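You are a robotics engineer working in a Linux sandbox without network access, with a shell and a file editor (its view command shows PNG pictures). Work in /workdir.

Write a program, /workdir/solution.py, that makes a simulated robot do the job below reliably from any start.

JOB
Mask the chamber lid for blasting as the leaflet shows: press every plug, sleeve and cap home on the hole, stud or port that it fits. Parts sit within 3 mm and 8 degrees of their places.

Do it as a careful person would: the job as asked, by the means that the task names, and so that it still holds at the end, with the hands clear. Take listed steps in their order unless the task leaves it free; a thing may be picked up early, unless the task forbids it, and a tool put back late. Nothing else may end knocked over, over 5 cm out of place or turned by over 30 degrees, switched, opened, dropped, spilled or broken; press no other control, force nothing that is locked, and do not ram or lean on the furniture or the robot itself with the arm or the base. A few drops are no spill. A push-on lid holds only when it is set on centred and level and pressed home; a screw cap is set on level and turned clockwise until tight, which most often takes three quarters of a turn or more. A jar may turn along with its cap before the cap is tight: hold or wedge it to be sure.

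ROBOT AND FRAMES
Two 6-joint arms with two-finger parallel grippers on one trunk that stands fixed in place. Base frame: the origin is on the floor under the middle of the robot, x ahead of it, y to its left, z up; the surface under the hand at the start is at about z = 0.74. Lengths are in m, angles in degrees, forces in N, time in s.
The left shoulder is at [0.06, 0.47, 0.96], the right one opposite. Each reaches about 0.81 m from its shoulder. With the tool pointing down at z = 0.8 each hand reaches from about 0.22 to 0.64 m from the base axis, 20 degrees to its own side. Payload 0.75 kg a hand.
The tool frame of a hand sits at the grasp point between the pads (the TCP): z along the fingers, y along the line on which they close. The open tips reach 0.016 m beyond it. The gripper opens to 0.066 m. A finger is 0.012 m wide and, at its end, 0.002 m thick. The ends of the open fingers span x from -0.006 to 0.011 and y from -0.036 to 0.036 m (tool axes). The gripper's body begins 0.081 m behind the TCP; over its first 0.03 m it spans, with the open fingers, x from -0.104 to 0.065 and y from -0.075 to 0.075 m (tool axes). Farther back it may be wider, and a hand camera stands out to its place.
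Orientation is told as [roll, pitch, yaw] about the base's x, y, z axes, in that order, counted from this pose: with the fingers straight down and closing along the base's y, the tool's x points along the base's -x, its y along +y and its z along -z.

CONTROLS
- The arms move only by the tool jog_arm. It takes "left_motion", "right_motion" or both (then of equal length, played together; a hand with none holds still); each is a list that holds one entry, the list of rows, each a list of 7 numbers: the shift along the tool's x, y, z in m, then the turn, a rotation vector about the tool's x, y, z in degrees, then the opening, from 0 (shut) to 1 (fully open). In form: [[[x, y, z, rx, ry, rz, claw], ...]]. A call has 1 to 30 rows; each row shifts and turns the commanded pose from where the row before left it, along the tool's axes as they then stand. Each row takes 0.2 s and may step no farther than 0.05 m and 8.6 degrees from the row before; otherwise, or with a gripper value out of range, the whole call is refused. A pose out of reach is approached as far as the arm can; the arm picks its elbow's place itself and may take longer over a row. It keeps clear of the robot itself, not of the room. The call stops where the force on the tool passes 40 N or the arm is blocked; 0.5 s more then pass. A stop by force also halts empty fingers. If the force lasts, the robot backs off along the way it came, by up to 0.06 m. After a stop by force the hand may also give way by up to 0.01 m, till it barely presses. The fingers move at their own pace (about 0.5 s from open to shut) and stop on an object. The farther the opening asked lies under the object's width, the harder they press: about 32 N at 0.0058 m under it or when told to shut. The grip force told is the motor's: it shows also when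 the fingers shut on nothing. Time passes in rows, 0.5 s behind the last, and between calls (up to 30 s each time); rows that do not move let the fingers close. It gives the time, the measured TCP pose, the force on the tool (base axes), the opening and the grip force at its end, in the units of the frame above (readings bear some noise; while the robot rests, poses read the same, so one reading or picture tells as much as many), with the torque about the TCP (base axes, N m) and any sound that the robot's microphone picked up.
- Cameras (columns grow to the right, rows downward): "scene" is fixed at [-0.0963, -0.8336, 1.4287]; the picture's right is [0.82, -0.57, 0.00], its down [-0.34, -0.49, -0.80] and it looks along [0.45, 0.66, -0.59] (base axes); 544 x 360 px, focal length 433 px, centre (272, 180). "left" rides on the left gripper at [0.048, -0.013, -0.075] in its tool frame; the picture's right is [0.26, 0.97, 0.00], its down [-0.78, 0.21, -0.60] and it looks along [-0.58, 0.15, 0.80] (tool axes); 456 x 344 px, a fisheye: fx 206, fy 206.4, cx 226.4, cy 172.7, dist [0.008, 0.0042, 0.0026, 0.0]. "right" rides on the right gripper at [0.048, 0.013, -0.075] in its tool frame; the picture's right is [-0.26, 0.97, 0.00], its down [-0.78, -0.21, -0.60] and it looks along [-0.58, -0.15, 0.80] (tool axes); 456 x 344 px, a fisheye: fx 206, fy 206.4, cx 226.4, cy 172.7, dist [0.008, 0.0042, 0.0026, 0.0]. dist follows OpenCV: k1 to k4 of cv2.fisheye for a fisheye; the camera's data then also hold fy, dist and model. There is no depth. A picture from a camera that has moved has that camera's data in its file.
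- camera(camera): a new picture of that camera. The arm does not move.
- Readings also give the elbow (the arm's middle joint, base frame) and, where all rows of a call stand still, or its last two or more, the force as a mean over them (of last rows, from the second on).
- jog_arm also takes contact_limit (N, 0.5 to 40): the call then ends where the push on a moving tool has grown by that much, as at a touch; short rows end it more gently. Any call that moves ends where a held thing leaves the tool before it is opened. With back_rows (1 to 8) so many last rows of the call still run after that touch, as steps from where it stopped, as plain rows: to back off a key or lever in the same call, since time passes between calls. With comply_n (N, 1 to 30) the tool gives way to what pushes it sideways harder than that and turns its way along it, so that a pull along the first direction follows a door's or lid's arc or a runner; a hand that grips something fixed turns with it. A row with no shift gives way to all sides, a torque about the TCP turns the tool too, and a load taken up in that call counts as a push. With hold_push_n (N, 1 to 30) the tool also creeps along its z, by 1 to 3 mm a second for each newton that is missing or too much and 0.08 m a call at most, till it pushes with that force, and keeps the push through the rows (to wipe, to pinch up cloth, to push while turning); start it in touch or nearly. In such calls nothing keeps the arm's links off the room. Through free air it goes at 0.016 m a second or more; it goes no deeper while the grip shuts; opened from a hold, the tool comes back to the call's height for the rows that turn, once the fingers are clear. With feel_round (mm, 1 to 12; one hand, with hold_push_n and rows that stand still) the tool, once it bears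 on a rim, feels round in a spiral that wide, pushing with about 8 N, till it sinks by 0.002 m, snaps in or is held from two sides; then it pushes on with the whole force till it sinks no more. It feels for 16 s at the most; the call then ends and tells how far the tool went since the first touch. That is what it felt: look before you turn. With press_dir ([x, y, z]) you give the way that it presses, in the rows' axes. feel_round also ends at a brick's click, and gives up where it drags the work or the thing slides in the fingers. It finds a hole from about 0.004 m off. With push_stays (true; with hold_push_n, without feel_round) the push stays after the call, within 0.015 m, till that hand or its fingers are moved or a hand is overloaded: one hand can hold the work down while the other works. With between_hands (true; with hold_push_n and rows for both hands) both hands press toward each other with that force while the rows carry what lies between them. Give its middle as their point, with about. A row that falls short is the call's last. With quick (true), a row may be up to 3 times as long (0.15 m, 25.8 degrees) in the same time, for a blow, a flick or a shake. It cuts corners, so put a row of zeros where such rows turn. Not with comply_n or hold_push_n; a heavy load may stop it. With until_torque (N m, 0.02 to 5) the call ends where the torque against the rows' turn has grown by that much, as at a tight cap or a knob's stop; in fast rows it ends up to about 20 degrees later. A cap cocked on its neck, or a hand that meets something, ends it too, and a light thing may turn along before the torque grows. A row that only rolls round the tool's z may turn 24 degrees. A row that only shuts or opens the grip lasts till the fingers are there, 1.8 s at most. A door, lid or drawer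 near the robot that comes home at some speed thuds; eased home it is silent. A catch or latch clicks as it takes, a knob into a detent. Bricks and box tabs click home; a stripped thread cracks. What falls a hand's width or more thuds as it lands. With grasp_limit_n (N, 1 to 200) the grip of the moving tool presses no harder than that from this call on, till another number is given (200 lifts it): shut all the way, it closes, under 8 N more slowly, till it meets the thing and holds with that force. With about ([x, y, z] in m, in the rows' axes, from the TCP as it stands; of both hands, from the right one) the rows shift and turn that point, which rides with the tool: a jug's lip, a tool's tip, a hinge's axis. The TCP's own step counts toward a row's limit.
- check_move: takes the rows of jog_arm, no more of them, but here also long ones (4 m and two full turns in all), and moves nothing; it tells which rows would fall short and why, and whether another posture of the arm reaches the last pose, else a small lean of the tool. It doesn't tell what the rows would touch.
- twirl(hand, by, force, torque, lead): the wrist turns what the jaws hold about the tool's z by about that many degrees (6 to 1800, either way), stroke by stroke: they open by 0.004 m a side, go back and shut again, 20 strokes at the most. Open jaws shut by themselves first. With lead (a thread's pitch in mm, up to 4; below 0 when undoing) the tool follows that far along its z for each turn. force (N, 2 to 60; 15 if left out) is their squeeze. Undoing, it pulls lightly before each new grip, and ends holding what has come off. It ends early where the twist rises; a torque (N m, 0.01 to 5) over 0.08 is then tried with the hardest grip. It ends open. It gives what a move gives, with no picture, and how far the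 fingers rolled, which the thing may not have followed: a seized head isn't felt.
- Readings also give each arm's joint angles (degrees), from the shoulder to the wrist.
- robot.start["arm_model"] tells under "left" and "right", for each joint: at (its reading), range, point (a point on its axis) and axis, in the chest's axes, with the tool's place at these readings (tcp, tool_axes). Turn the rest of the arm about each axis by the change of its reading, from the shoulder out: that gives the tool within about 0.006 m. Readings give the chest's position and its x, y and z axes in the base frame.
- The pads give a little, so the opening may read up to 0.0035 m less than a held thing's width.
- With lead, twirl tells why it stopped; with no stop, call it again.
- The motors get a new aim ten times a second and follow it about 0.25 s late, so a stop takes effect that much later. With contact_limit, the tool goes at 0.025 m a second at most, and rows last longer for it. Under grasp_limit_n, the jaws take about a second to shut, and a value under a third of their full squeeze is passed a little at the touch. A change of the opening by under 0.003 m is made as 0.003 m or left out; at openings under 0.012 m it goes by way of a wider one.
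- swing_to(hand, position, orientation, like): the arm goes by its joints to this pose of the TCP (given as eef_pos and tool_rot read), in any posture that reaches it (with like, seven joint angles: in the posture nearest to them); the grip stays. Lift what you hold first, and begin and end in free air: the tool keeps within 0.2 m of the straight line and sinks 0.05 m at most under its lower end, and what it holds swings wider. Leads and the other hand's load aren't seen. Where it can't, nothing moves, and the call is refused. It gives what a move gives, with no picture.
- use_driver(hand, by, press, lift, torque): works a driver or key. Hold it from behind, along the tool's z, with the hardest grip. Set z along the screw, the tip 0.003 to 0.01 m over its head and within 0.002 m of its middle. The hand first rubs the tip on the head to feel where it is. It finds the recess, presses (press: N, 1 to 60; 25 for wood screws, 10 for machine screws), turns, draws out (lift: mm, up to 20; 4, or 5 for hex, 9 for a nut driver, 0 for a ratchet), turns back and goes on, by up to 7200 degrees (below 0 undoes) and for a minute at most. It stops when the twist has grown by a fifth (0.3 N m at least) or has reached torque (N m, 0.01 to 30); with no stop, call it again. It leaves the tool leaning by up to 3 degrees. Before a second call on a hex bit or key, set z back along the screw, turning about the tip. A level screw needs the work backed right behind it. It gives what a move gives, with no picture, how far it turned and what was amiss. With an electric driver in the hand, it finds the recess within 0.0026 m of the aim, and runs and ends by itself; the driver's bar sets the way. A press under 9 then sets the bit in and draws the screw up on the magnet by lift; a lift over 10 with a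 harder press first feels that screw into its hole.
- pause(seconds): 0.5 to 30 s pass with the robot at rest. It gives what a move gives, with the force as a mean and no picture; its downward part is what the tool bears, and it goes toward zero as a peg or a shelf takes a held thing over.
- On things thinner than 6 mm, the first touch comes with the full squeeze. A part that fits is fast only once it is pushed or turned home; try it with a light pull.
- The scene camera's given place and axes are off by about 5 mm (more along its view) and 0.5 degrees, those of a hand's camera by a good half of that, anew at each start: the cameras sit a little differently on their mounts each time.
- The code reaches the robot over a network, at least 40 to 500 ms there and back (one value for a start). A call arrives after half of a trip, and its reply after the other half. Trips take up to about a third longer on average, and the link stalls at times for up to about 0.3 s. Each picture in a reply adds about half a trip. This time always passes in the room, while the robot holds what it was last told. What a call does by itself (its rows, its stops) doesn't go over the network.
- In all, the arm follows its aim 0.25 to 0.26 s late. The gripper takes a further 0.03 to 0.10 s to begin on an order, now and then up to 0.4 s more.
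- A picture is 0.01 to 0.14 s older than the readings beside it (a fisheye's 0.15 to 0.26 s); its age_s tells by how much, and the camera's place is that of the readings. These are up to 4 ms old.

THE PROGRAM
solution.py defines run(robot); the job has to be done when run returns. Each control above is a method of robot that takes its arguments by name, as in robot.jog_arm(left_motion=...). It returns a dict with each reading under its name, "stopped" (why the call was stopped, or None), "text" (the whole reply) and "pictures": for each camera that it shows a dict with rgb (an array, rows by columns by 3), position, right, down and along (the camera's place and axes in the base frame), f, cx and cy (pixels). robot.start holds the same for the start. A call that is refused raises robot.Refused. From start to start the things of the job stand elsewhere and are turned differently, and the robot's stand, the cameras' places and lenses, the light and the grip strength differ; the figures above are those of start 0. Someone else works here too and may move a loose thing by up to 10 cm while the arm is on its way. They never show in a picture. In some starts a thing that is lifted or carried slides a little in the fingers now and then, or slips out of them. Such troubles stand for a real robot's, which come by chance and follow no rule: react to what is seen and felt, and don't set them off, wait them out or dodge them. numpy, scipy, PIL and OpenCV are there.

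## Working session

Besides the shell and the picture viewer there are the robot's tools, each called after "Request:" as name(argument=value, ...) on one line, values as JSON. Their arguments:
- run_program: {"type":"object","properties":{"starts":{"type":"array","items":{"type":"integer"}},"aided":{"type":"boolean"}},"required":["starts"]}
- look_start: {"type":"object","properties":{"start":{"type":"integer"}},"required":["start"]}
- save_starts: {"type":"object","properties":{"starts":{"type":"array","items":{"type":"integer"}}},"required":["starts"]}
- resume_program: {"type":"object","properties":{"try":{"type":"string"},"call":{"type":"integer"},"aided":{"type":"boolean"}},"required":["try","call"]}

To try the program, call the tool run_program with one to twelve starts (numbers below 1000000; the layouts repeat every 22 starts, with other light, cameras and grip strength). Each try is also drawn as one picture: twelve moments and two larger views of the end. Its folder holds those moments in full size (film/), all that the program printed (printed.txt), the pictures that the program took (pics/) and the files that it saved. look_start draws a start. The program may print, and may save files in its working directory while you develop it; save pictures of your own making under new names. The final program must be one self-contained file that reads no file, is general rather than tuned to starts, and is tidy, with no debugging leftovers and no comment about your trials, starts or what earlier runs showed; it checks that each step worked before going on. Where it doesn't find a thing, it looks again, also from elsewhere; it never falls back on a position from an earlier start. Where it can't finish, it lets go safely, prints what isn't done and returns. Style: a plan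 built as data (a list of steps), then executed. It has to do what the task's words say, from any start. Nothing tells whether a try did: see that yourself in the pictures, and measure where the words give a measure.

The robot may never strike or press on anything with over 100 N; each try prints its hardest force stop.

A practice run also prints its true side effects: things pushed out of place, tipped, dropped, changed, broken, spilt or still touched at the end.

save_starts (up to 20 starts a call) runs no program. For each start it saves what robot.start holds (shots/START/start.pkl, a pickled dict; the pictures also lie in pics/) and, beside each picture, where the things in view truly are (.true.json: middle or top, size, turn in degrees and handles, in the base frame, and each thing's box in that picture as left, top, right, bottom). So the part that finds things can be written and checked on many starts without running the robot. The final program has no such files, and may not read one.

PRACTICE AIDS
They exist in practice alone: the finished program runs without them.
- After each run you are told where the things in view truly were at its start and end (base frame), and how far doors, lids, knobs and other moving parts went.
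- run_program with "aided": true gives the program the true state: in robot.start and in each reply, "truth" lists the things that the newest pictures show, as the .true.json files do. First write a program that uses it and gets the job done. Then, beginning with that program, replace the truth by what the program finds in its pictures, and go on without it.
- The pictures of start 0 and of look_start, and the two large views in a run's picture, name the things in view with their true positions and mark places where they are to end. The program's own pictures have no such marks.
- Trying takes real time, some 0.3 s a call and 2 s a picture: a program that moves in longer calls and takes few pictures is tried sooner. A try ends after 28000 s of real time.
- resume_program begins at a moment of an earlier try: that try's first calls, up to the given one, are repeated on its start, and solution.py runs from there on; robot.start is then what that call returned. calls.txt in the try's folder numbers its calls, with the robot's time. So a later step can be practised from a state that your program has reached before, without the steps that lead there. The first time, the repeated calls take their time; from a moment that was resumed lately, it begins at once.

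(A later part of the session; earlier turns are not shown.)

View /workdir/tmp/a.png

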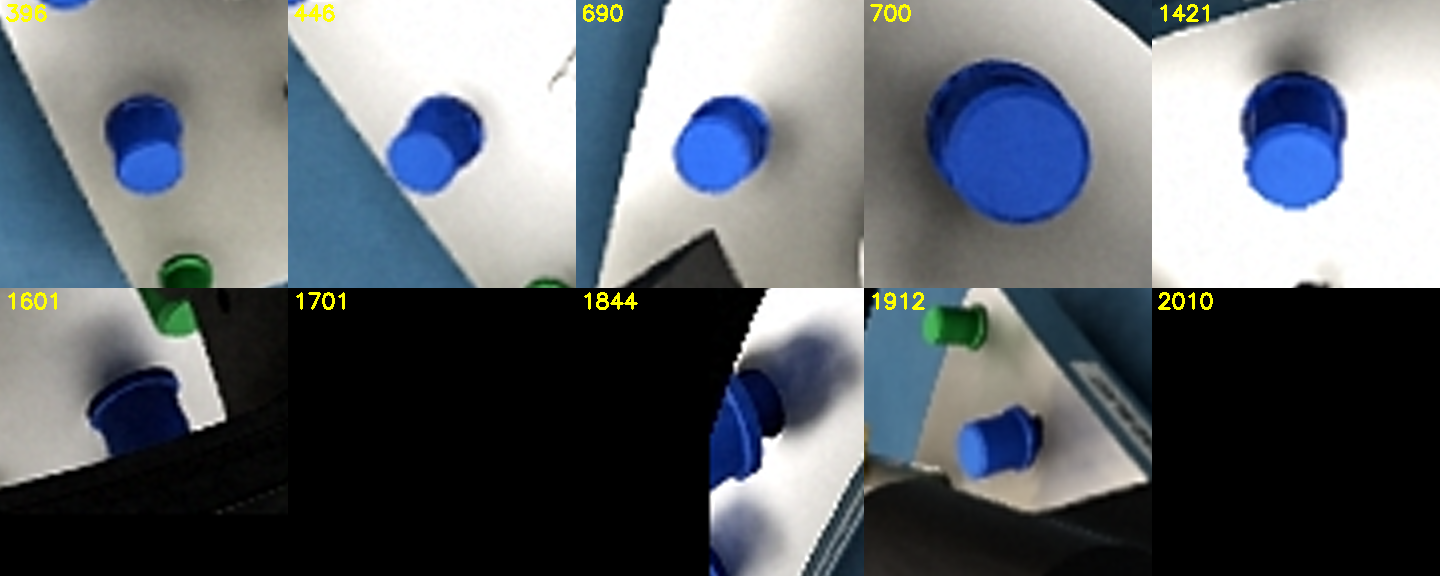

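```bash
cd /workdir && wc -l src/*.py && cat src/70_hands.py
```

```text
   144 src/10_geometry.py
   188 src/20_picture.py
   220 src/25_parts.py
   171 src/30_lid.py
   143 src/38_space.py
   268 src/40_arm.py
   288 src/45_world.py
   248 src/50_planner.py
   207 src/60_survey.py
   352 src/70_hands.py
   194 src/80_job.py
  2423 total


# ---------------------------------------------------------------- handling the parts

PADS = frame(None, [PAD_MIDDLE, 0, 11 * MM])
EMPTY = 3 * MM
WELL_IN = 3.2 * MM
# Pushes: a force, and the radius of the circles that the hand makes meanwhile.
FEELING = ((6, 0), (5, 1.5 * MM), (6, 2.5 * MM), (11, 1.2 * MM), (6, 3.5 * MM))
PUSHES_IN_GRIP = ((9, 0), (13, 0), (16, 0), (14, 1 * MM))
PUSHES_ON_TOP = ((10, 0), (16, 0), (21, 0), (25, 0), (28, 0), (22, 1 * MM), (30, 0), (33, 0))


@dataclass
class Load:
    """A part in the hand. `held` is its frame in the tool's, `stance` the tool's rotation when it took it."""
    part: Part
    held: np.ndarray
    stance: np.ndarray

    @property
    def skin(self):
        (x, y, z), (dx, dy, dz) = self.part.kind.middle, self.part.kind.half
        return apply(self.held, skin(np.array([[z + s * dz, x - dx, x + dx, y - dy, y + dy] for s in (1, -1)])))


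def releases(arm):
    """The openings at which an arm leaves its load, on the bench and at a seat."""
    return openings_for(arm.load.part.kind, inverse(arm.load.held), arm.opening + 1.2 * MM)


def depth_in(home, arm):
    """How far the load is in its seat, going by the arm's joints; at most 0 where it is too far aside for that."""
    kind = arm.load.part.kind
    x, y, z = apply(inverse(home) @ arm.pose @ arm.load.held, kind.tip) - kind.tip
    depth = kind.entry - z
    return depth if np.hypot(x, y) < 2.5 * MM + depth / 4 else min(depth, 0)


def lengthwise(up, across):
    """A tolerance for `Arm.settle` that is this tight across a direction, and three times as wide along it."""
    return (np.eye(3) - 0.7 * np.outer(up, up)) / across


def fit_held(picture, kind, tool, held):
    """Fits a part between the pads, near `held` or else wherever it may have slid; gives its frame in the tool's."""
    pads, guess = tool @ PADS, tool @ held
    fits = [fit_part([picture], kind, guess, spread_about(guess, pads, (2, 6, 2), (1.5, 0.4, 1.5)))]
    if fits[0][1] < 0.75:
        poses = pads @ spun(EY, np.arange(-60, 61, 10) * DEG) @ inverse(pads) @ guess
        for (_, centre), pose in sorted(zip(cover(picture, kind, poses, 10 * MM), poses), key=lambda item: -item[0][0])[:3]:
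            middle = apply(pose, kind.middle)
            slid = picture.pose[:3, 3] + picture.ray(centre) * picture.range_to(middle) - middle
            pose = shifted(pose, slid - (slid @ tool[:3, 1]) * tool[:3, 1])
            pose, share = fit_part([picture], kind, pose, spread_about(pose, pads, (4, 8, 4), (4, 0.6, 4)))
            fits.append((pose, share - 0.05))
    pose, share = max(fits, key=lambda fit: fit[1])
    return inverse(tool) @ pose, share


class Hands(Lookout):
    """Picks parts up, puts them down and presses them home. `setbacks` counts the troubles in the present step."""

    setbacks = 0

    def travel(self, arm, tool, without=None):
        if not arm.go(arm.joints(tool), self.world.space(without), still=1):
            raise Trouble("the hand did not get there")

    def rise(self, arm, up=EZ):
        """Lifts the hand clear of what it was at, if need be by the shoulder alone."""
        start = arm.pose
        arm.slide(hover_over(start, up), still=1)
        for _ in range(3):
            if (arm.pose - start)[:3, 3] @ up > 0.7 * HOVER:
                return
            arm.follow([arm.q - 2.5 * DEG * np.eye(6)[1]], 1, False)
        raise Trouble("the hand does not come clear")

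    def approach(self, arm, part, tool, opening, pictures):
        """Brings the hand, by sight, to this frame that is given for the part as it was last seen.

        The jaws come with at least the given opening, and a wider one where there is room for it.
        """
        world = self.world

        def gap(width):
            return world.space(part).arm_gap(arm.side, joints_for(arm.side, tool[None]), width, SNUG)[0]

        widths = np.minimum(opening + np.array([9, 6, 3, 0]) * MM, FULL_OPENING)
        opening = next((width for width in widths if gap(width) > gap(opening) - 0.2 * MM), opening)
        arm.claw = opening / FULL_OPENING
        self.travel(arm, hover_over(tool, EZ))
        for height in (15 * MM, 0):
            picture = arm.look()
            if height:
                world.read_lid(arm, picture)
                distance, part.distance = part.distance, 0.0
                world.read_parts(picture)
                part.distance = distance
            if self.in_sight(part, picture):
                pictures = [*pictures, picture]
                change = self.refit(part, pictures)
                if np.linalg.norm(change[:3, :3] - np.eye(3)) > 0.35 or np.linalg.norm((change @ tool - tool)[:3, 3]) > 14 * MM:
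                    raise Trouble(f"a {part.kind.name} has moved")
                tool = change @ tool
            if not np.isfinite(joints_for(arm.side, tool)).all() or gap(opening) < -4.5 * MM:
                raise Trouble(f"there is no room at a {part.kind.name}")
            through = arm.slide(shifted(tool, height * EZ), still=1)
            if not through or (arm.force[2] > 12 and (arm.pose - tool)[2, 3] > height + 4 * MM):
                raise Trouble(f"the hand did not get down to a {part.kind.name}")
            arm.settle(shifted(tool, height * EZ), PADS[:3, 3], lengthwise(EZ, 2.5 * MM) if height else np.eye(3) / MM)

    def take(self, part, side, tool, opening, pictures=()):
        """Picks a part up. `tool` is the tool's frame for that as the part was last seen."""
        world, arm = self.world, self.use(side)
        self.approach(arm, part, tool, opening, pictures)
        closed, up = arm.pose, part.pose[:3, 2] if part.hole else EZ
        arm.set_jaws(0)
        if arm.opening < EMPTY:
            arm.set_jaws(opening)
            part.distance, part.hole = np.inf, None
            raise Trouble(f"the jaws missed a {part.kind.name}")
        if part.hole and part.hole.kind is part.kind:
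            self.draw_out(arm, up)
        arm.load = Load(part, inverse(closed) @ part.pose, closed[:3, :3])
        world.parts = [other for other in world.parts if other is not part]
        part.hole, part.propped = None, False
        self.rise(arm, up)
        self.check_hold(arm)
        return arm

    def rake(self, part, side, tools):
        """Rakes a part along the bench with one fingertip, and looks where it has got to."""
        arm, before = self.use(side), part.middle
        arm.claw = 1.0
        self.travel(arm, hover_over(tools[0], EZ))
        self.world.read_lid(arm, arm.look())
        part.distance = np.inf
        arm.slide(shifted(tools[0], 6 * MM * EZ))
        if arm.slide(tools[0], False, 1):
            arm.drag(tools, 2.5)
        self.rise(arm)
        self.review(before + (tools[-1] - tools[0])[:3, 3] / 2)
        if any(np.linalg.norm(other.middle - before) < 5 * MM for other in self.world.loose(part.kind)):
            raise Trouble(f"a {part.kind.name} did not budge")

    def draw_out(self, arm, up):
        """Eases a part that is stuck short of home out of its seat."""
        start, opening = arm.pose, arm.opening
        for force in (6, 11, 16, 19):
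            arm.bear(PADS[:3, 3], -force * up, 1 * MM)
            arm.pops.clear()
            if (arm.pose - start)[:3, 3] @ up > 8 * MM and arm.opening > EMPTY:
                return
        arm.relax()
        arm.set_jaws(opening + JAW_SLACK)
        raise Trouble("a part is stuck in its seat")

    def check_hold(self, arm):
        if arm.opening < EMPTY:
            raise Trouble(f"a {arm.load.part.kind.name} slipped out")

    def measure_load(self, arm):
        """Finds how the part sits between the pads, if need be over free mat, where it shows best."""
        load = arm.load
        for attempt in range(3):
            self.check_hold(arm)
            picture = arm.look()
            held, share = fit_held(picture, load.part.kind, arm.pose, load.held)
            behind = picture.on_level(picture.project(apply(arm.pose @ held, load.part.kind.middle)), BENCH_Z)
            if share > 0.75 - 0.07 * attempt and (attempt or Space(self.world.things()).distance(behind) > 0.025):
                load.held = held
                return
            self.travel(arm, shifted(self.over_free_spot(arm, 3 * attempt), 0.05 * EZ))
        raise Trouble(f"a {load.part.kind.name} does not show well in the hand")

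    def over_free_spot(self, arm, whim=0.0, tilts=(0,)):
        """A frame of the tool in which its load touches free mat, turned as it was taken but for one of the tilts.

        Tilts that lay the load low are preferred.
        """
        load, spots, tools, drawbacks = arm.load, self.world.free_spots(), [], []
        points = np.vstack([apply(load.held, load.part.kind.points), *finger_skins(releases(arm)[0])])
        for tilt in tilts:
            stance = frame(load.stance) @ spun(EY, tilt * DEG)
            middle = apply(stance @ load.held, load.part.kind.middle)
            foot = np.r_[middle[:2], apply(stance, points)[:, 2].min()]
            turned_round = spun(EZ, np.arange(0, 360, 10) * DEG) @ shifted(stance, -foot)
            tools += [shifted(turned_round, place) for place in spots]
            drawbacks += [(middle - foot)[2] / (1.5 * MM) + (tilt / 70) ** 2] * len(turned_round) * len(spots)
        tools = np.vstack(tools)
        q = arm.joints(tools)
        good = np.flatnonzero((abs(arm.joints(shifted(tools, 0.05 * EZ)) - q).max(1) < 45 * DEG) & (tools[:, 2, 2] < -0.3))
        if not len(good):
            raise Trouble("no free spot is within reach")
        q = q[good]
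        gap = Space(self.world.things()).arm_gap(arm.side, q + arm.offsets, releases(arm)[0], ROOMY)
        costs = np.array(drawbacks)[good] + strain(q) + 6 * (1 - gap / ROOMY) ** 2 + 0.3 * np.linalg.norm(q - arm.q, axis=1)
        return tools[good[np.argmin(costs + (whim + self.setbacks / 2) * self.chance.random(len(q)))]]

    def put_down(self, arm, tool, sure=True):
        """Sets the load on the bench with the tool in this frame."""
        part = arm.load.part
        self.travel(arm, hover_over(tool, EZ))
        arm.slide(shifted(tool, 5 * MM * EZ))
        arm.slide(shifted(tool, (-0.5 if sure else 1.5) * MM * EZ), False, 1)
        self.check_hold(arm)
        part.pose, part.distance = arm.pose @ arm.load.held, 0.3 if sure else np.inf
        part.pose[2, 3] -= apply(part.pose, part.kind.points)[:, 2].min() - BENCH_Z
        self.let_go(arm, releases(arm)[0])
        self.rise(arm)

    def put_aside(self, arm):
        """Lays the load down on free mat, and looks how it has come to lie."""
        part = arm.load.part
        self.put_down(arm, self.over_free_spot(arm, tilts=(0, -55, 55, -75, 75)), sure=False)
        part.hollow = 0.0
        self.review(part.middle)

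    def let_go(self, arm, opening):
        arm.relax()
        arm.set_jaws(opening)
        self.world.parts.append(arm.load.part)
        arm.load = None

    def placing(self, arm, station):
        """The part's frame in which the hand, holding it as it does, brings it best to this station."""
        grip = Grips(inverse(arm.load.held)[None], releases(arm)[None], np.zeros(1))
        costs, frames = station.holds(arm, self.world.space(), grip, lenient=True)
        if not np.isfinite(costs[0]):
            raise Trouble(f"the {station.kind.name} sits awkwardly in the hand")
        return frames[0]

    def line_up(self, arm, station):
        """Brings the load to just above a seat's mouth, by sight; gives the part's frame when it will be home.

        Gives None if the load seems to have slid far between the pads.
        """
        world, load, kind = self.world, arm.load, station.kind
        home = self.placing(arm, station)
        on_lid = inverse(world.lid) @ home
        self.travel(arm, hover_over(home @ inverse(load.held), station.up))
        for height in (8 * MM, 2.5 * MM):
            self.check_hold(arm)
            picture = arm.look()
            if kind is not SLEEVE:
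                held, share = fit_held(picture, kind, arm.pose, load.held)
                tips = np.array([apply(arm.pose @ T, kind.tip) for T in (held, load.held)])
                slid = np.linalg.norm(tips[0] - tips[1])
                if share > 0.6 and slid > 8 * MM:
                    return None
                if share > 0.6 and (slid > 5 * MM or np.ptp(picture.project(tips), axis=0).max() > 3):
                    load.held = held
            picture.hide([apply(arm.pose @ load.held, piece) for piece in kind.pieces])
            lid = world.read_lid(arm, picture)
            home = (world.lid if lid is None else lid) @ on_lid
            tool = shifted(home @ inverse(load.held), (kind.entry + height) * station.up)
            if not arm.slide(tool, still=1):
                raise Trouble(f"the hand did not get down to the {station.seat.name}")
        for higher in (0, 3 * MM):
            if arm.settle(shifted(tool, higher * station.up), apply(load.held, kind.tip), lengthwise(station.up, 0.5 * MM)):
                break
        return home

    def enter(self, arm, home):
        """Lowers the load into or onto its seat, feeling round if need be; tells whether it found its way in."""
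        load, up, snaps = arm.load, home[:3, 2], arm.snaps
        kind, tool = load.part.kind, home @ inverse(load.held)
        arm.slide(shifted(tool, (kind.entry - 5 * MM) * up), False, 1)
        for force, radius in FEELING:
            if arm.snaps == snaps and depth_in(home, arm) < WELL_IN:
                arm.bear(apply(load.held, kind.tip), force * up, radius, apply(home, kind.tip))
        if arm.snaps > snaps:
            return True
        if depth_in(home, arm) < kind.bite:
            stopped = arm.pose
            arm.slide(shifted(stopped, 7 * MM * up), False, 1)
            return (arm.pose - stopped)[:3, 3] @ up < 2.5 * MM
        if kind.round and depth_in(home, arm) < kind.entry - 4.5 * MM:
            arm.slide(tool, False, 1)
        return True

    def press(self, arm, point, home, pushes, snaps):
        """Pushes ever harder till a snap is heard beyond this count of them, or the point has passed its home."""
        for force, radius in pushes:
            passed = apply(inverse(home) @ arm.pose, point)[2] < -(2 + 0.08 * force) * MM
            if arm.snaps > snaps or passed or not arm.bear(point, force * home[:3, 2], radius):
                break

    def insert(self, arm, station):
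        """Stands the load in a seat and, if that is its own, presses it as hard as the grip allows."""
        load, seat, kind = arm.load, station.seat, station.kind
        for _ in range(3):
            home = self.line_up(arm, station)
            snaps = arm.snaps
            if home is not None and self.enter(arm, home):
                break
            self.rise(arm, station.up)
            self.travel(arm, shifted(self.over_free_spot(arm), 0.05 * EZ))
            self.measure_load(arm)
        else:
            raise Trouble(f"the {kind.name} does not go in at the {seat.name}")
        self.check_hold(arm)
        if seat.kind is kind:
            hold = kind.hold * EZ
            self.press(arm, apply(load.held, hold), home @ frame(None, hold), PUSHES_IN_GRIP, snaps)
        load.part.pose, load.part.hole = home, seat
        self.let_go(arm, releases(arm)[1])
        self.leave_seat(arm, load.part, snaps)

    def leave_seat(self, arm, part, snaps):
        """Lifts the hand off a seat; its part is home if by then a snap has been heard beyond this count of them."""
        try:
            self.rise(arm, part.pose[:3, 2])
            arm.reset_aim()
        finally:
            if arm.snaps > snaps and part.hole.kind is part.kind:
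                part.hole.filled = True
                self.world.parts.remove(part)

    def thumb(self, part):
        """Presses a part that stands in its own seat home with the shut fingertips; gives how proud it is left."""
        world, seat, kind = self.world, part.hole, part.kind
        station, grips, options = Station(kind, world.lid @ seat.home, seat), thumbs_for(kind), []
        for side, arm in self.arms.items():
            costs, frames = station.holds(arm, world.space(part), grips, lenient=True)
            costs += grips.costs + part.failures * self.chance.random(len(costs)) + 0.8 * arm.parked
            options += zip(costs, itertools.repeat(side), grips.frames, frames)
        cost, side, grip, home = min(options, key=lambda option: option[0])
        if np.isinf(cost):
            raise Trouble(f"the {seat.name} can't be pressed on")
        arm, on_lid, point = self.use(side), inverse(world.lid) @ home, apply(inverse(grip), kind.top)
        arm.claw = 0.0
        self.travel(arm, hover_over(home @ grip, station.up))
        picture = arm.look()
        self.check_standing(part, picture)
        picture.hide([apply(part.pose, piece) for piece in kind.proud.pieces])
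        lid = world.read_lid(arm, picture)
        home = (world.lid if lid is None else lid) @ on_lid
        above = shifted(home @ grip, 11 * MM * station.up)
        arm.slide(above, still=1)
        arm.settle(above, point, lengthwise(station.up, 0.8 * MM))
        snaps, top = arm.snaps, home @ frame(None, kind.top)
        arm.slide(home @ grip, False, 1)
        self.press(arm, point, top, PUSHES_ON_TOP[:1], snaps)
        if apply(inverse(top) @ arm.pose, point)[2] < kind.entry - kind.bite + 1.5 * MM:
            self.press(arm, point, top, PUSHES_ON_TOP[1:], snaps)
        proud = apply(inverse(top) @ arm.pose, point)[2]
        arm.relax()
        self.leave_seat(arm, part, snaps)
        return proud
```

```bash
cd /workdir && cat src/80_job.py
```

```text
# ---------------------------------------------------------------- the job

SKEWS = (0, -12, 12, -24, 24)
FAIR_ROUTE, POOR_ROUTE, FAIR_GRIP = 6.0, 14.0, 6.0
TRIES_PER_STEP = 16


class Job(Hands):
    """The steps of the plan."""

    troubled = False

    def station_of(self, part):
        if part.hole:
            return Station(part.kind, part.pose, part.hole)
        return Station(part.kind, part.pose, skews=(0,) if part.kind in (SLOT_PLUG, *CAPS) else SKEWS)

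    def bench_stops(self, kind):
        """Stations on free mat where a part can be laid or stood for a new grip."""
        stops = []
        for place, (rank, rest) in itertools.product(self.world.free_spots(), enumerate(kind.rests[:2])):
            turns = (0,) if kind.round and rest[1] % 180 == 0 else range(0, 360, 30)
            stops += [Station(kind, kind.resting(rest, turn * DEG, place), cost=0.5 + rank * kind.round) for turn in turns]
        return stops

    def best_route(self, seat):
        """The part that is easiest to bring to this seat, the hops for that, and their cost."""
        world, kind = self.world, seat.kind
        taken = [part.hole for part in world.parts]
        goal = Station(kind, world.lid @ seat.home, seat)
        stops = [Station(kind, world.lid @ hole.home, hole) for hole in world.seats
                 if hole.takes(kind) and hole.kind is not kind and not hole.filled and hole not in taken]
        starts = {part: self.station_of(part) for part in world.loose(kind)}
        whims = min(max(self.setbacks - 1, 0), 4) * (self.chance.random((len(SIDES), len(grips_for(kind).costs))) - 0.3)
        for more_stops in (list, lambda: self.bench_stops(kind)):
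            stops += more_stops()
            options = [(part, *find_route(self.arms, world.space(part), start, goal, stops, whims))
                       for part, start in starts.items()]
            part, route, cost = min(options, key=lambda option: min(option[2], 99) + option[0].failures
                                    - 3 * (option[0].hole is not None))
            if cost < FAIR_ROUTE:
                break
        return part, route, cost

    def fetch(self, part):
        """Moves a part that lies awkwardly to free mat, or first a neighbour that is in the way."""
        world = self.world
        picture = self.view_from_above(part.middle)
        pictures = [picture] if picture and self.in_sight(part, picture) else []
        if pictures:
            self.refit(part, pictures)
        cost, side, tool, opening = rough_grip(self.arms, world.space(part), part)
        others = [other for other in world.parts if other is not part and np.linalg.norm(other.middle - part.middle) < 0.12]
        if cost > FAIR_GRIP and others:
            bare_cost, bare_side, bare_tool, bare_opening = rough_grip(self.arms, Space([BENCH, *world.fixtures()]), part)
            if bare_cost < FAIR_GRIP:
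                q = joints_for(bare_side, bare_tool[None])
                part = min(others, key=lambda other: Space(piece_solids(other.kind, other.pose))
                           .arm_gap(bare_side, q, bare_opening, ROOMY)[0])
                pictures, (cost, side, tool, opening) = [], rough_grip(self.arms, world.space(part), part)
        if cost > FAIR_GRIP and not part.hole and (side is None or self.setbacks % 3 < 2):
            _, rake_side, tools = best_rake(self.arms, world.space(part), part, lambda: self.setbacks * self.chance.random())
            if rake_side:
                return self.rake(part, rake_side, tools)
        if side is None:
            raise Trouble(f"a {part.kind.name} can't be got at")
        part.tried += (tool,)
        arm = self.take(part, side, tool, opening, pictures)
        part.tried = ()
        self.put_aside(arm)

    def advance(self, seat):
        """Takes one part one hop nearer to being home on this seat."""
        world, kind = self.world, seat.kind
        for part in world.parts:
            if part.hole is seat:
                part.failures += 1
                return self.thumb(part) if part.kind is kind and part.failures % 3 else self.fetch(part)
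        if not world.loose(kind) or (world.lacks(kind) and not self.vain_searches):
            return self.search(kind)
        for part in world.parts:
            if part.middle[2] > world.lid[2, 3] and not part.hole and part.failures < 4:
                part.failures += 1
                return self.fetch(part)
        for part in world.loose(kind) if kind is SLEEVE else ():
            if part.usual and not part.hollow:
                self.check_ends(part)
            if not part.hollow:
                return self.fetch(part)
        part, route, cost = self.best_route(seat)
        part.failures += 1
        if cost > POOR_ROUTE or part.propped or part.failures % 3 == 0:
            return self.fetch(part)
        hop = route[0]
        arm = self.take(part, hop.side, hop.pose @ hop.grip, hop.opening)
        if abs(arm.opening + MM - hop.width) > 3.5 * MM:
            raise Trouble(f"a {kind.name} is askew in the hand")
        centred = inverse(hop.grip)
        arm.load.held = shifted(centred, (apply(arm.load.held, kind.hold * EZ) - apply(centred, kind.hold * EZ)) * [1, 0, 1])
        self.measure_load(arm)
        if hop.target.seat:
            self.insert(arm, hop.target)
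        else:
            self.put_down(arm, self.placing(arm, hop.target) @ inverse(arm.load.held))
        part.failures = 0

    def recover(self):
        """After a trouble: lifts and empties the hands, and looks again wherever a part is in doubt."""
        world, places = self.world, []
        for arm in self.arms.values():
            if arm.load and arm.opening < EMPTY:
                arm.load = None
                places.append(np.r_[arm.pose[:2, 3], BENCH_Z])
            if arm.room(world.space(), arm.q[None])[0] < ROOMY:
                self.rise(arm)
            if arm.load:
                self.put_aside(arm)
        for place in places + [part.middle for part in world.parts if np.isinf(part.distance)][:1]:
            self.review(place)

    def persist(self, action):
        """Repeats an action till it tells that all is done, recovering from troubles on the way."""
        self.setbacks = 0
        for _ in range(TRIES_PER_STEP):
            try:
                if self.troubled:
                    self.recover()
                self.troubled = False
                if action():
                    return
            except Trouble:
                self.troubled = True
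                self.setbacks += 1

    def awkward(self):
        """A part that no hand gets a good grip on once those before it are on the lid, or None."""
        world = self.world
        for part in world.parts:
            seats = [replace(seat, filled=KINDS.index(seat.kind) <= KINDS.index(part.kind)) for seat in world.seats]
            space = Space([BENCH, *world.fixtures(), *lid_solids(world.lid, seats)])
            station, grips = self.station_of(part), grips_for(part.kind)
            cost = min((station.holds(arm, space, grips)[0] + grips.costs).min() for arm in self.arms.values())
            if cost > FAIR_GRIP and rough_grip(self.arms, space, part)[0] > FAIR_GRIP / 2:
                return part

    def gather(self):
        """Brings out the parts that lie awkwardly while the lid is still bare."""
        self.persist(lambda: self.setbacks > 5 or (part := self.awkward()) is None or self.fetch(part))

    def mask(self, name):
        seat = next(seat for seat in self.world.seats if seat.name == name)
        self.vain_searches = 0
        self.persist(lambda: seat.filled or self.vain_searches > 1 or self.advance(seat))
        self.persist(self.press_loosened)

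    def press_loosened(self):
        """Where something was heard coming loose, presses the nearest parts in turn till one proves to be it."""
        world = self.world
        for arm in self.arms.values():
            while arm.pops:
                place = apply(inverse(world.lid), arm.pops.pop())
                seats = sorted((seat for seat in world.seats if seat.filled),
                               key=lambda seat: Space(piece_solids(seat.kind, seat.home)).distance(place))
                for seat in seats[:4]:
                    part, seat.filled = Part(seat.kind, world.lid @ seat.home, 0.0, seat), False
                    world.parts.append(part)
                    if abs(self.thumb(part)) > 2.8 * MM or seat.filled:
                        break
                    world.parts.remove(part)
                    seat.filled = True
        return True

    def park(self):
        """Empties the hands and draws them back from the work."""
        self.persist(lambda: all(arm.parked for arm in [self.use(side) for side in SIDES]))


SEAT_NAMES = [seat.name for seat in lid_seats()]
# The seats stand in the leaflet's order, and come up a second time in case one is still bare.
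PLAN = [("survey",), ("gather",), *(("mask", name) for name in 2 * SEAT_NAMES)]


def run(robot):
    job = Job(robot)
    try:
        for step, *details in PLAN:
            getattr(job, step)(*details)
    except (Trouble, robot.Refused) as trouble:
        print(f"Gave up: {trouble}")
    job.park()
    bare = [seat.name for seat in job.world.seats if not seat.filled]
    print("Not masked: " + ", ".join(bare) if bare else "The lid is masked.")
```

```bash
cd /workdir && cat src/50_planner.py
```

```text
# ---------------------------------------------------------------- choosing grips and regrasps

JAW_SLACK = 10 * MM
HOVER = 35 * MM
SNUG = 3 * MM
PRESS_ROOM = 25 * MM
HOP_COST = 2.0
STROKE = 45 * MM
# Where a raking fingertip starts: how far behind the part's middle and below its top, as shares; and the drawback.
RAKE_STARTS = ((1.6, 0.3, 0), (1.0, 0.15, 1), (0.5, 0.05, 2.5), (0, 0, 4))


@dataclass(eq=False)
class Grips:
    """Ways to hold a part: the tool's frames in the part's, and the drawbacks.

    `openings` are those that the jaws come and go with, on the bench and at a seat.
    """
    frames: np.ndarray
    openings: np.ndarray
    costs: np.ndarray


def openings_for(kind, grip, width):
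    """On the bench the jaws must clear all of the part, at a seat only the width that they hold."""
    whole = 2 * abs(apply(inverse(grip), kind.points)[:, 1]).max() + 6 * MM
    return np.round([max(whole, width + JAW_SLACK), width + JAW_SLACK], 4)


@functools.cache
def grips_for(kind):
    """Grips across a part that keep the pads off any wider flange, and end to end on long round parts."""
    found = []
    width = next(2 * piece[:, 1].max() for piece in kind.pieces if piece[:, 2].max() > kind.hold)
    flanges = [solid for solid in piece_solids(kind, np.eye(4)) if 2 * solid[1][1] > width]

    def pads(depth):
        return TOOL_DOWN @ frame(None, [-PAD_MIDDLE, 0, depth - FINGER_TIP])

    for pitch, (depth, cost) in itertools.product(np.arange(-150, 151, 5) * DEG, ((5 * MM, 0), (2.5 * MM, 0.25))):
        if kind is SLOT_PLUG and abs(pitch) < 62 * DEG:
            depth /= 3.5  # Fingertips that reach farther past the flange would land on the slot's collar.
        G = shifted(spun(EY, pitch) @ pads(depth), kind.hold * EZ)
        if not flanges or Space(flanges).distance(apply(G, finger_skins(width)[:4])).min() > 0.4 * MM:
            cost += 0.25 * (pitch > 0) + 0.6 * (abs(pitch) > 62 * DEG and depth < 4 * MM)
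            found.append((G, openings_for(kind, G, width), cost))
    if kind.round and kind.half[2] > kind.half[0]:
        for sense, (depth, cost) in itertools.product((1, -1), ((4 * MM, 2.5), (2 * MM, 3.5))):
            G = shifted(spun(EX, sense * 90 * DEG) @ pads(depth), kind.middle)
            found.append((G, openings_for(kind, G, 2 * kind.half[2]), cost))
    return Grips(*(np.array(column) for column in zip(*found)))


@functools.cache
def thumbs_for(kind):
    """Ways to set an edge of the shut fingertips on the middle of a part's top."""
    found = []
    for spin, pitch in itertools.product((0,) if kind.round else range(0, 180, 30), range(-50, 51, 10)):
        edge = frame(None, [FINGER[0, 2 if pitch < 0 else 1], 0, FINGER_TIP])
        G = shifted(spun(EZ, spin * DEG) @ spun(EY, pitch * DEG) @ TOOL_DOWN @ inverse(edge), kind.top)
        found += [(G, (0.0, 0.0), (pitch / 60) ** 2)] * (pitch != 0)
    return Grips(*(np.array(column) for column in zip(*found)))


def strain(q):
    """How awkward these joint angles are: near the end of the reach, near a straight wrist or near a limit."""
    return ((np.maximum(80 * DEG - q[..., 2], 0) / (50 * DEG)) ** 2
            + (np.maximum(32 * DEG - q[..., 4], 0) / (16 * DEG)) ** 2
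            + (np.maximum(abs(q[..., 3::2]) - 135 * DEG, 0) ** 2).sum(-1) / (25 * DEG) ** 2)


class Station:
    """A place where a part rests or is to rest, with all the frames of the part that will do as well."""

    def __init__(self, kind, pose, seat=None, cost=0.0, skews=(0,)):
        self.kind, self.pose, self.seat, self.cost = kind, pose, seat, cost
        self.up = pose[:3, 2] if seat else EZ
        turns = spun(EZ, np.arange(0, 360, 10 if kind.round else 180) * DEG)
        pivot = frame(None, apply(pose, kind.hold * EZ))
        self.frames = np.vstack([pivot @ spun(EZ, skew * DEG) @ inverse(pivot) @ pose @ turns for skew in skews])
        self.drawbacks = np.repeat([(skew / 16) ** 2 for skew in skews], len(turns))
        self.tables = None

    def openings(self, grips):
        return grips.openings[:, 1 if self.seat else 0]

    def holds(self, arm, space, grips, lenient=False):
        """For each grip, the cost of the best way to have it here (or inf), and the part's frame then."""
        tools = self.frames @ grips.frames[:, None]
        lean = np.arccos(np.clip(-tools[..., 2, 2], -1, 1))
        slope = np.arcsin(np.minimum(abs(tools[..., :3, 1] @ self.up), 1))
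        g, f = np.nonzero((lean < (74 if lenient else 66) * DEG) & (slope < 23 * DEG))
        q = arm.joints(tools[g, f])
        above = arm.joints(hover_over(tools[g, f], self.up))
        reached = abs(above - q).max(1) < 45 * DEG
        g, f, q = g[reached], f[reached], q[reached]
        gap, openings = np.zeros(len(g)), self.openings(grips)[g]
        for opening in np.unique(openings):
            same = openings == opening
            gap[same] = space.arm_gap(arm.side, q[same] + arm.offsets, opening, SNUG)
        costs = np.full(lean.shape, np.inf)
        costs[g, f] = ((lean[g, f] / (55 * DEG)) ** 2 + (slope[g, f] / (14 * DEG)) ** 2 + strain(q)
                       + self.drawbacks[f] + np.where(gap > -3 * MM * lenient, (1 - gap / SNUG) ** 2, np.inf))
        if self.seat:
            costs[g, f] += self.clumsiness(arm, tools[g, f], q, lean[g, f])
        return costs.min(1), self.frames[costs.argmin(1)]

    def clumsiness(self, arm, tools, q, lean):
        """What makes fine work at a seat hard: a stretched arm, no reach left for pressing, a flat view of a slot."""
        cramped = np.isnan(arm.joints(shifted(tools, -PRESS_ROOM * self.up))[:, 0])
        return ((np.maximum(60 * DEG - q[:, 2], 0) / (10 * DEG)) ** 2 + 1.5 * cramped
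                + (np.maximum(lean - 35 * DEG, 0) / (11 * DEG)) ** 2 * (not self.kind.round))


def hover_over(tools, up):
    """Tool frames above these, and drawn back a little along the fingers."""
    return shifted(tools, HOVER * up - 0.01 * (tools[..., :3, 2] - (tools[..., :3, 2] @ up)[..., None] * up))


@dataclass
class Hop:
    """One arm takes the part, in one grip of a certain width, from `pose` to a station."""
    side: str
    grip: np.ndarray
    width: float
    opening: float
    pose: np.ndarray
    target: Station


def find_route(arms, space, start, goal, stops, whims):
    """The cheapest chain of hops from one station to another by way of any of the stops, and its cost.

    `whims` are further costs for each arm and grip.
    """
    grips, stations = grips_for(start.kind), [start, goal, *stops]
    for station in stations:
        station.tables = station.tables or [station.holds(arms[side], space, grips) for side in SIDES]
    costs = np.array([[cost for cost, _ in station.tables] for station in stations])
    both = (costs[:, None] + costs[None] + grips.costs + whims).reshape(len(stations), len(stations), -1)
    hop_costs = both.min(2) + HOP_COST + [station.cost for station in stations]
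    totals, before = dijkstra(hop_costs, indices=0, return_predecessors=True)
    route, at = [], 1
    while before[at] >= 0:
        side, g = np.unravel_index(both[before[at], at].argmin(), costs.shape[1:])
        source = stations[before[at]]
        route.insert(0, Hop(SIDES[side], grips.frames[g], grips.openings[g, 1] - JAW_SLACK, source.openings(grips)[g],
                            source.tables[side][1][g], stations[at]))
        at = before[at]
    return route, totals[1]


def tool_turns(slope, step):
    """Turns of the tool on a grid, with the line of the jaws sloping by up to so many degrees; slopes; pitches."""
    grid = np.meshgrid(np.arange(0, 360, 5 * step), np.arange(-slope, slope + 1, 6), np.arange(-57, 58, 3 * step))
    yaw, slope, pitch = (angles.ravel() * DEG for angles in grid)
    return spun(EZ, yaw) @ spun(EX, slope) @ spun(EY, pitch) @ TOOL_DOWN, slope, pitch


def rough_grip(arms, space, part):
    """The best way, however askew, shallow or off centre, to get hold of a part that lies awkwardly.

    Ways like those tried before cost more. Gives the cost, the arm's side, the tool's frame and the opening.
    """
    kind, options = part.kind, [(np.inf, None, None, None)]
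    turns, slope, pitch = tool_turns(24, 1)
    staleness = sum(1.5 * (turns[:, :3, 1] @ tool[:3, 1]) ** 8 * (turns[:, :3, 2] @ tool[:3, 2]) ** 2
                    for tool in part.tried)
    along = abs(turns[:, :3, 1] @ part.pose[:3, :3])
    pinches = [(along[:, 2], kind.half[2], kind.middle, 1.0)]
    if kind.round:
        pinches += [(np.hypot(along[:, 0], along[:, 1]), kind.half[0], kind.hold * EZ, 0.0)]
    else:
        pinches += [(along[:, k], kind.half[k], kind.hold * EZ, 1.0 - k) for k in range(2)]
    for (cosine, half, centre, cost), rise, aside in itertools.product(pinches, (0, 2.5, 5), (0, -11, 11, -22, 22)):
        opening = 2 * (half + abs(aside) * MM) + JAW_SLACK
        costs = (cost + (rise / 3) ** 2 + (aside / 16) ** 2 + (half * np.tan(slope) / (3.5 * MM)) ** 2
                 + (half / (4 * MM)) ** 2 * (1 / np.maximum(cosine, 0.01) ** 2 - 1) + (pitch / (60 * DEG)) ** 2)
        use = np.flatnonzero((costs < 7) & (opening < FULL_OPENING + 3 * MM))
        costs += staleness
        tools = shifted(turns[use] @ frame(None, [-PAD_MIDDLE, 0, 2.5 * MM - FINGER_TIP]), apply(part.pose, centre)
                        + rise * MM * EZ + aside * MM * unit(turns[use, :3, 1] * [1, 1, 0]))
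        for side, arm in arms.items():
            q = arm.joints(tools)
            good = np.flatnonzero(abs(arm.joints(hover_over(tools, EZ)) - q).max(1) < 45 * DEG)
            good = good[costs[use][good] < min(option[0] for option in options)]
            gap = space.arm_gap(side, q[good] + arm.offsets, min(opening, FULL_OPENING), SNUG)
            totals = np.where(gap > -2.5 * MM, costs[use][good] + 0.4 * strain(q[good]) + 1.5 * (1 - gap / SNUG) ** 2, np.inf)
            if len(good):
                options.append((totals.min(), side, tools[good[totals.argmin()]], min(opening, FULL_OPENING)))
    return min(options, key=lambda option: option[0])


def headroom(arms, space, place):
    """The most room that a hand can have with its fingertips at a place."""
    tools = shifted(tool_turns(12, 2)[0] @ frame(None, [-PAD_MIDDLE, 0, -FINGER_TIP]), place)
    gaps = [-0.03]
    for side, arm in arms.items():
        q = arm.joints(tools)
        gaps += list(space.arm_gap(side, q[np.isfinite(q[:, 0])] + arm.offsets, 0.03, 6 * MM))
    return max(gaps)


def thread_through(arm, space, toe, turn, places):
    """Tool frames that take a point of the tool through these places, swaying to keep clear, and the room at each."""
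    sways = np.array([frame(rot(np.array(sway) * DEG)) for sway in itertools.product((0, -2, 2, -4, 4), repeat=3)])
    for place in places:
        tools = shifted(sways @ turn @ frame(None, -toe), place)
        q = arm.joints(tools)
        good = np.flatnonzero(abs(arm.joints(hover_over(tools, EZ)) - q).max(1) < 45 * DEG)
        gaps = space.arm_gap(arm.side, q[good] + arm.offsets, FULL_OPENING, SNUG)
        if not len(good) or gaps.max() < -3 * MM:
            return
        best = np.argmax(gaps - 0.3 * MM * strain(q[good]) - 3 * MM * abs(sways[good] - np.eye(4)).sum((1, 2)))
        turn = frame(tools[good[best], :3, :3])
        yield tools[good[best]], gaps[best]


def best_rake(arms, space, part, whim):
    """The best stroke of one fingertip that rakes a part to where a hand has more room.

    The tip starts behind the part or, failing that, on it. Gives the cost, the arm's side and the tool's frames.
    """
    options, points = [(np.inf, None, None)], apply(part.pose, part.kind.points) - part.middle
    tall, turns = np.ptp(points[:, 2]), tool_turns(54, 1)[0]
    foot = part.middle[2] + points[:, 2].min()
    top = np.r_[part.middle[:2], (foot if foot > BENCH_Z + 5 * MM else BENCH_Z) + 0.92 * tall]
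    ways = [way for way in circle(1, 16) if space.distance(top + points + 0.6 * STROKE * way).min() > 0]
    lacks = [(6 * MM - headroom(arms, space, part.middle + STROKE * way + 2 * MM * EZ)) / (2.5 * MM) for way in ways]
    goals = sorted(zip(lacks, ways), key=lambda goal: goal[0])[:4]
    for (side, arm), sense in itertools.product(arms.items(), (1, -1)):
        toe = np.array([PAD_MIDDLE, sense * (FULL_OPENING / 2 + MM), FINGER_TIP])
        tools = shifted(turns @ frame(None, -toe), top)[sense * turns[:, 2, 1] < -0.2]
        q = arm.joints(tools)
        good = np.flatnonzero(np.isfinite(q[:, 0]))
        roomiest = good[np.argsort(-space.arm_gap(side, q[good] + arm.offsets, FULL_OPENING, ROOMY))[:20:7]]
        for (lack, way), (back, down, cost), k in itertools.product(goals, RAKE_STARTS, roomiest):
            if lack + cost < min(option[0] for option in options):
                start = top - back * (-points @ way).max() * way - down * tall * EZ
                places = start + np.outer(np.linspace(0, STROKE, 8), way)
                stroke = list(thread_through(arm, space, toe, frame(tools[k, :3, :3]), places))
                if len(stroke) > 3:
                    frames, gaps = zip(*stroke)
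                    cost += lack + len(places) - len(stroke) + 0.5 * (1 - min(gaps) / SNUG) ** 2 + whim()
                    options.append((cost, side, np.array(frames)))
    return min(options, key=lambda option: option[0])
```

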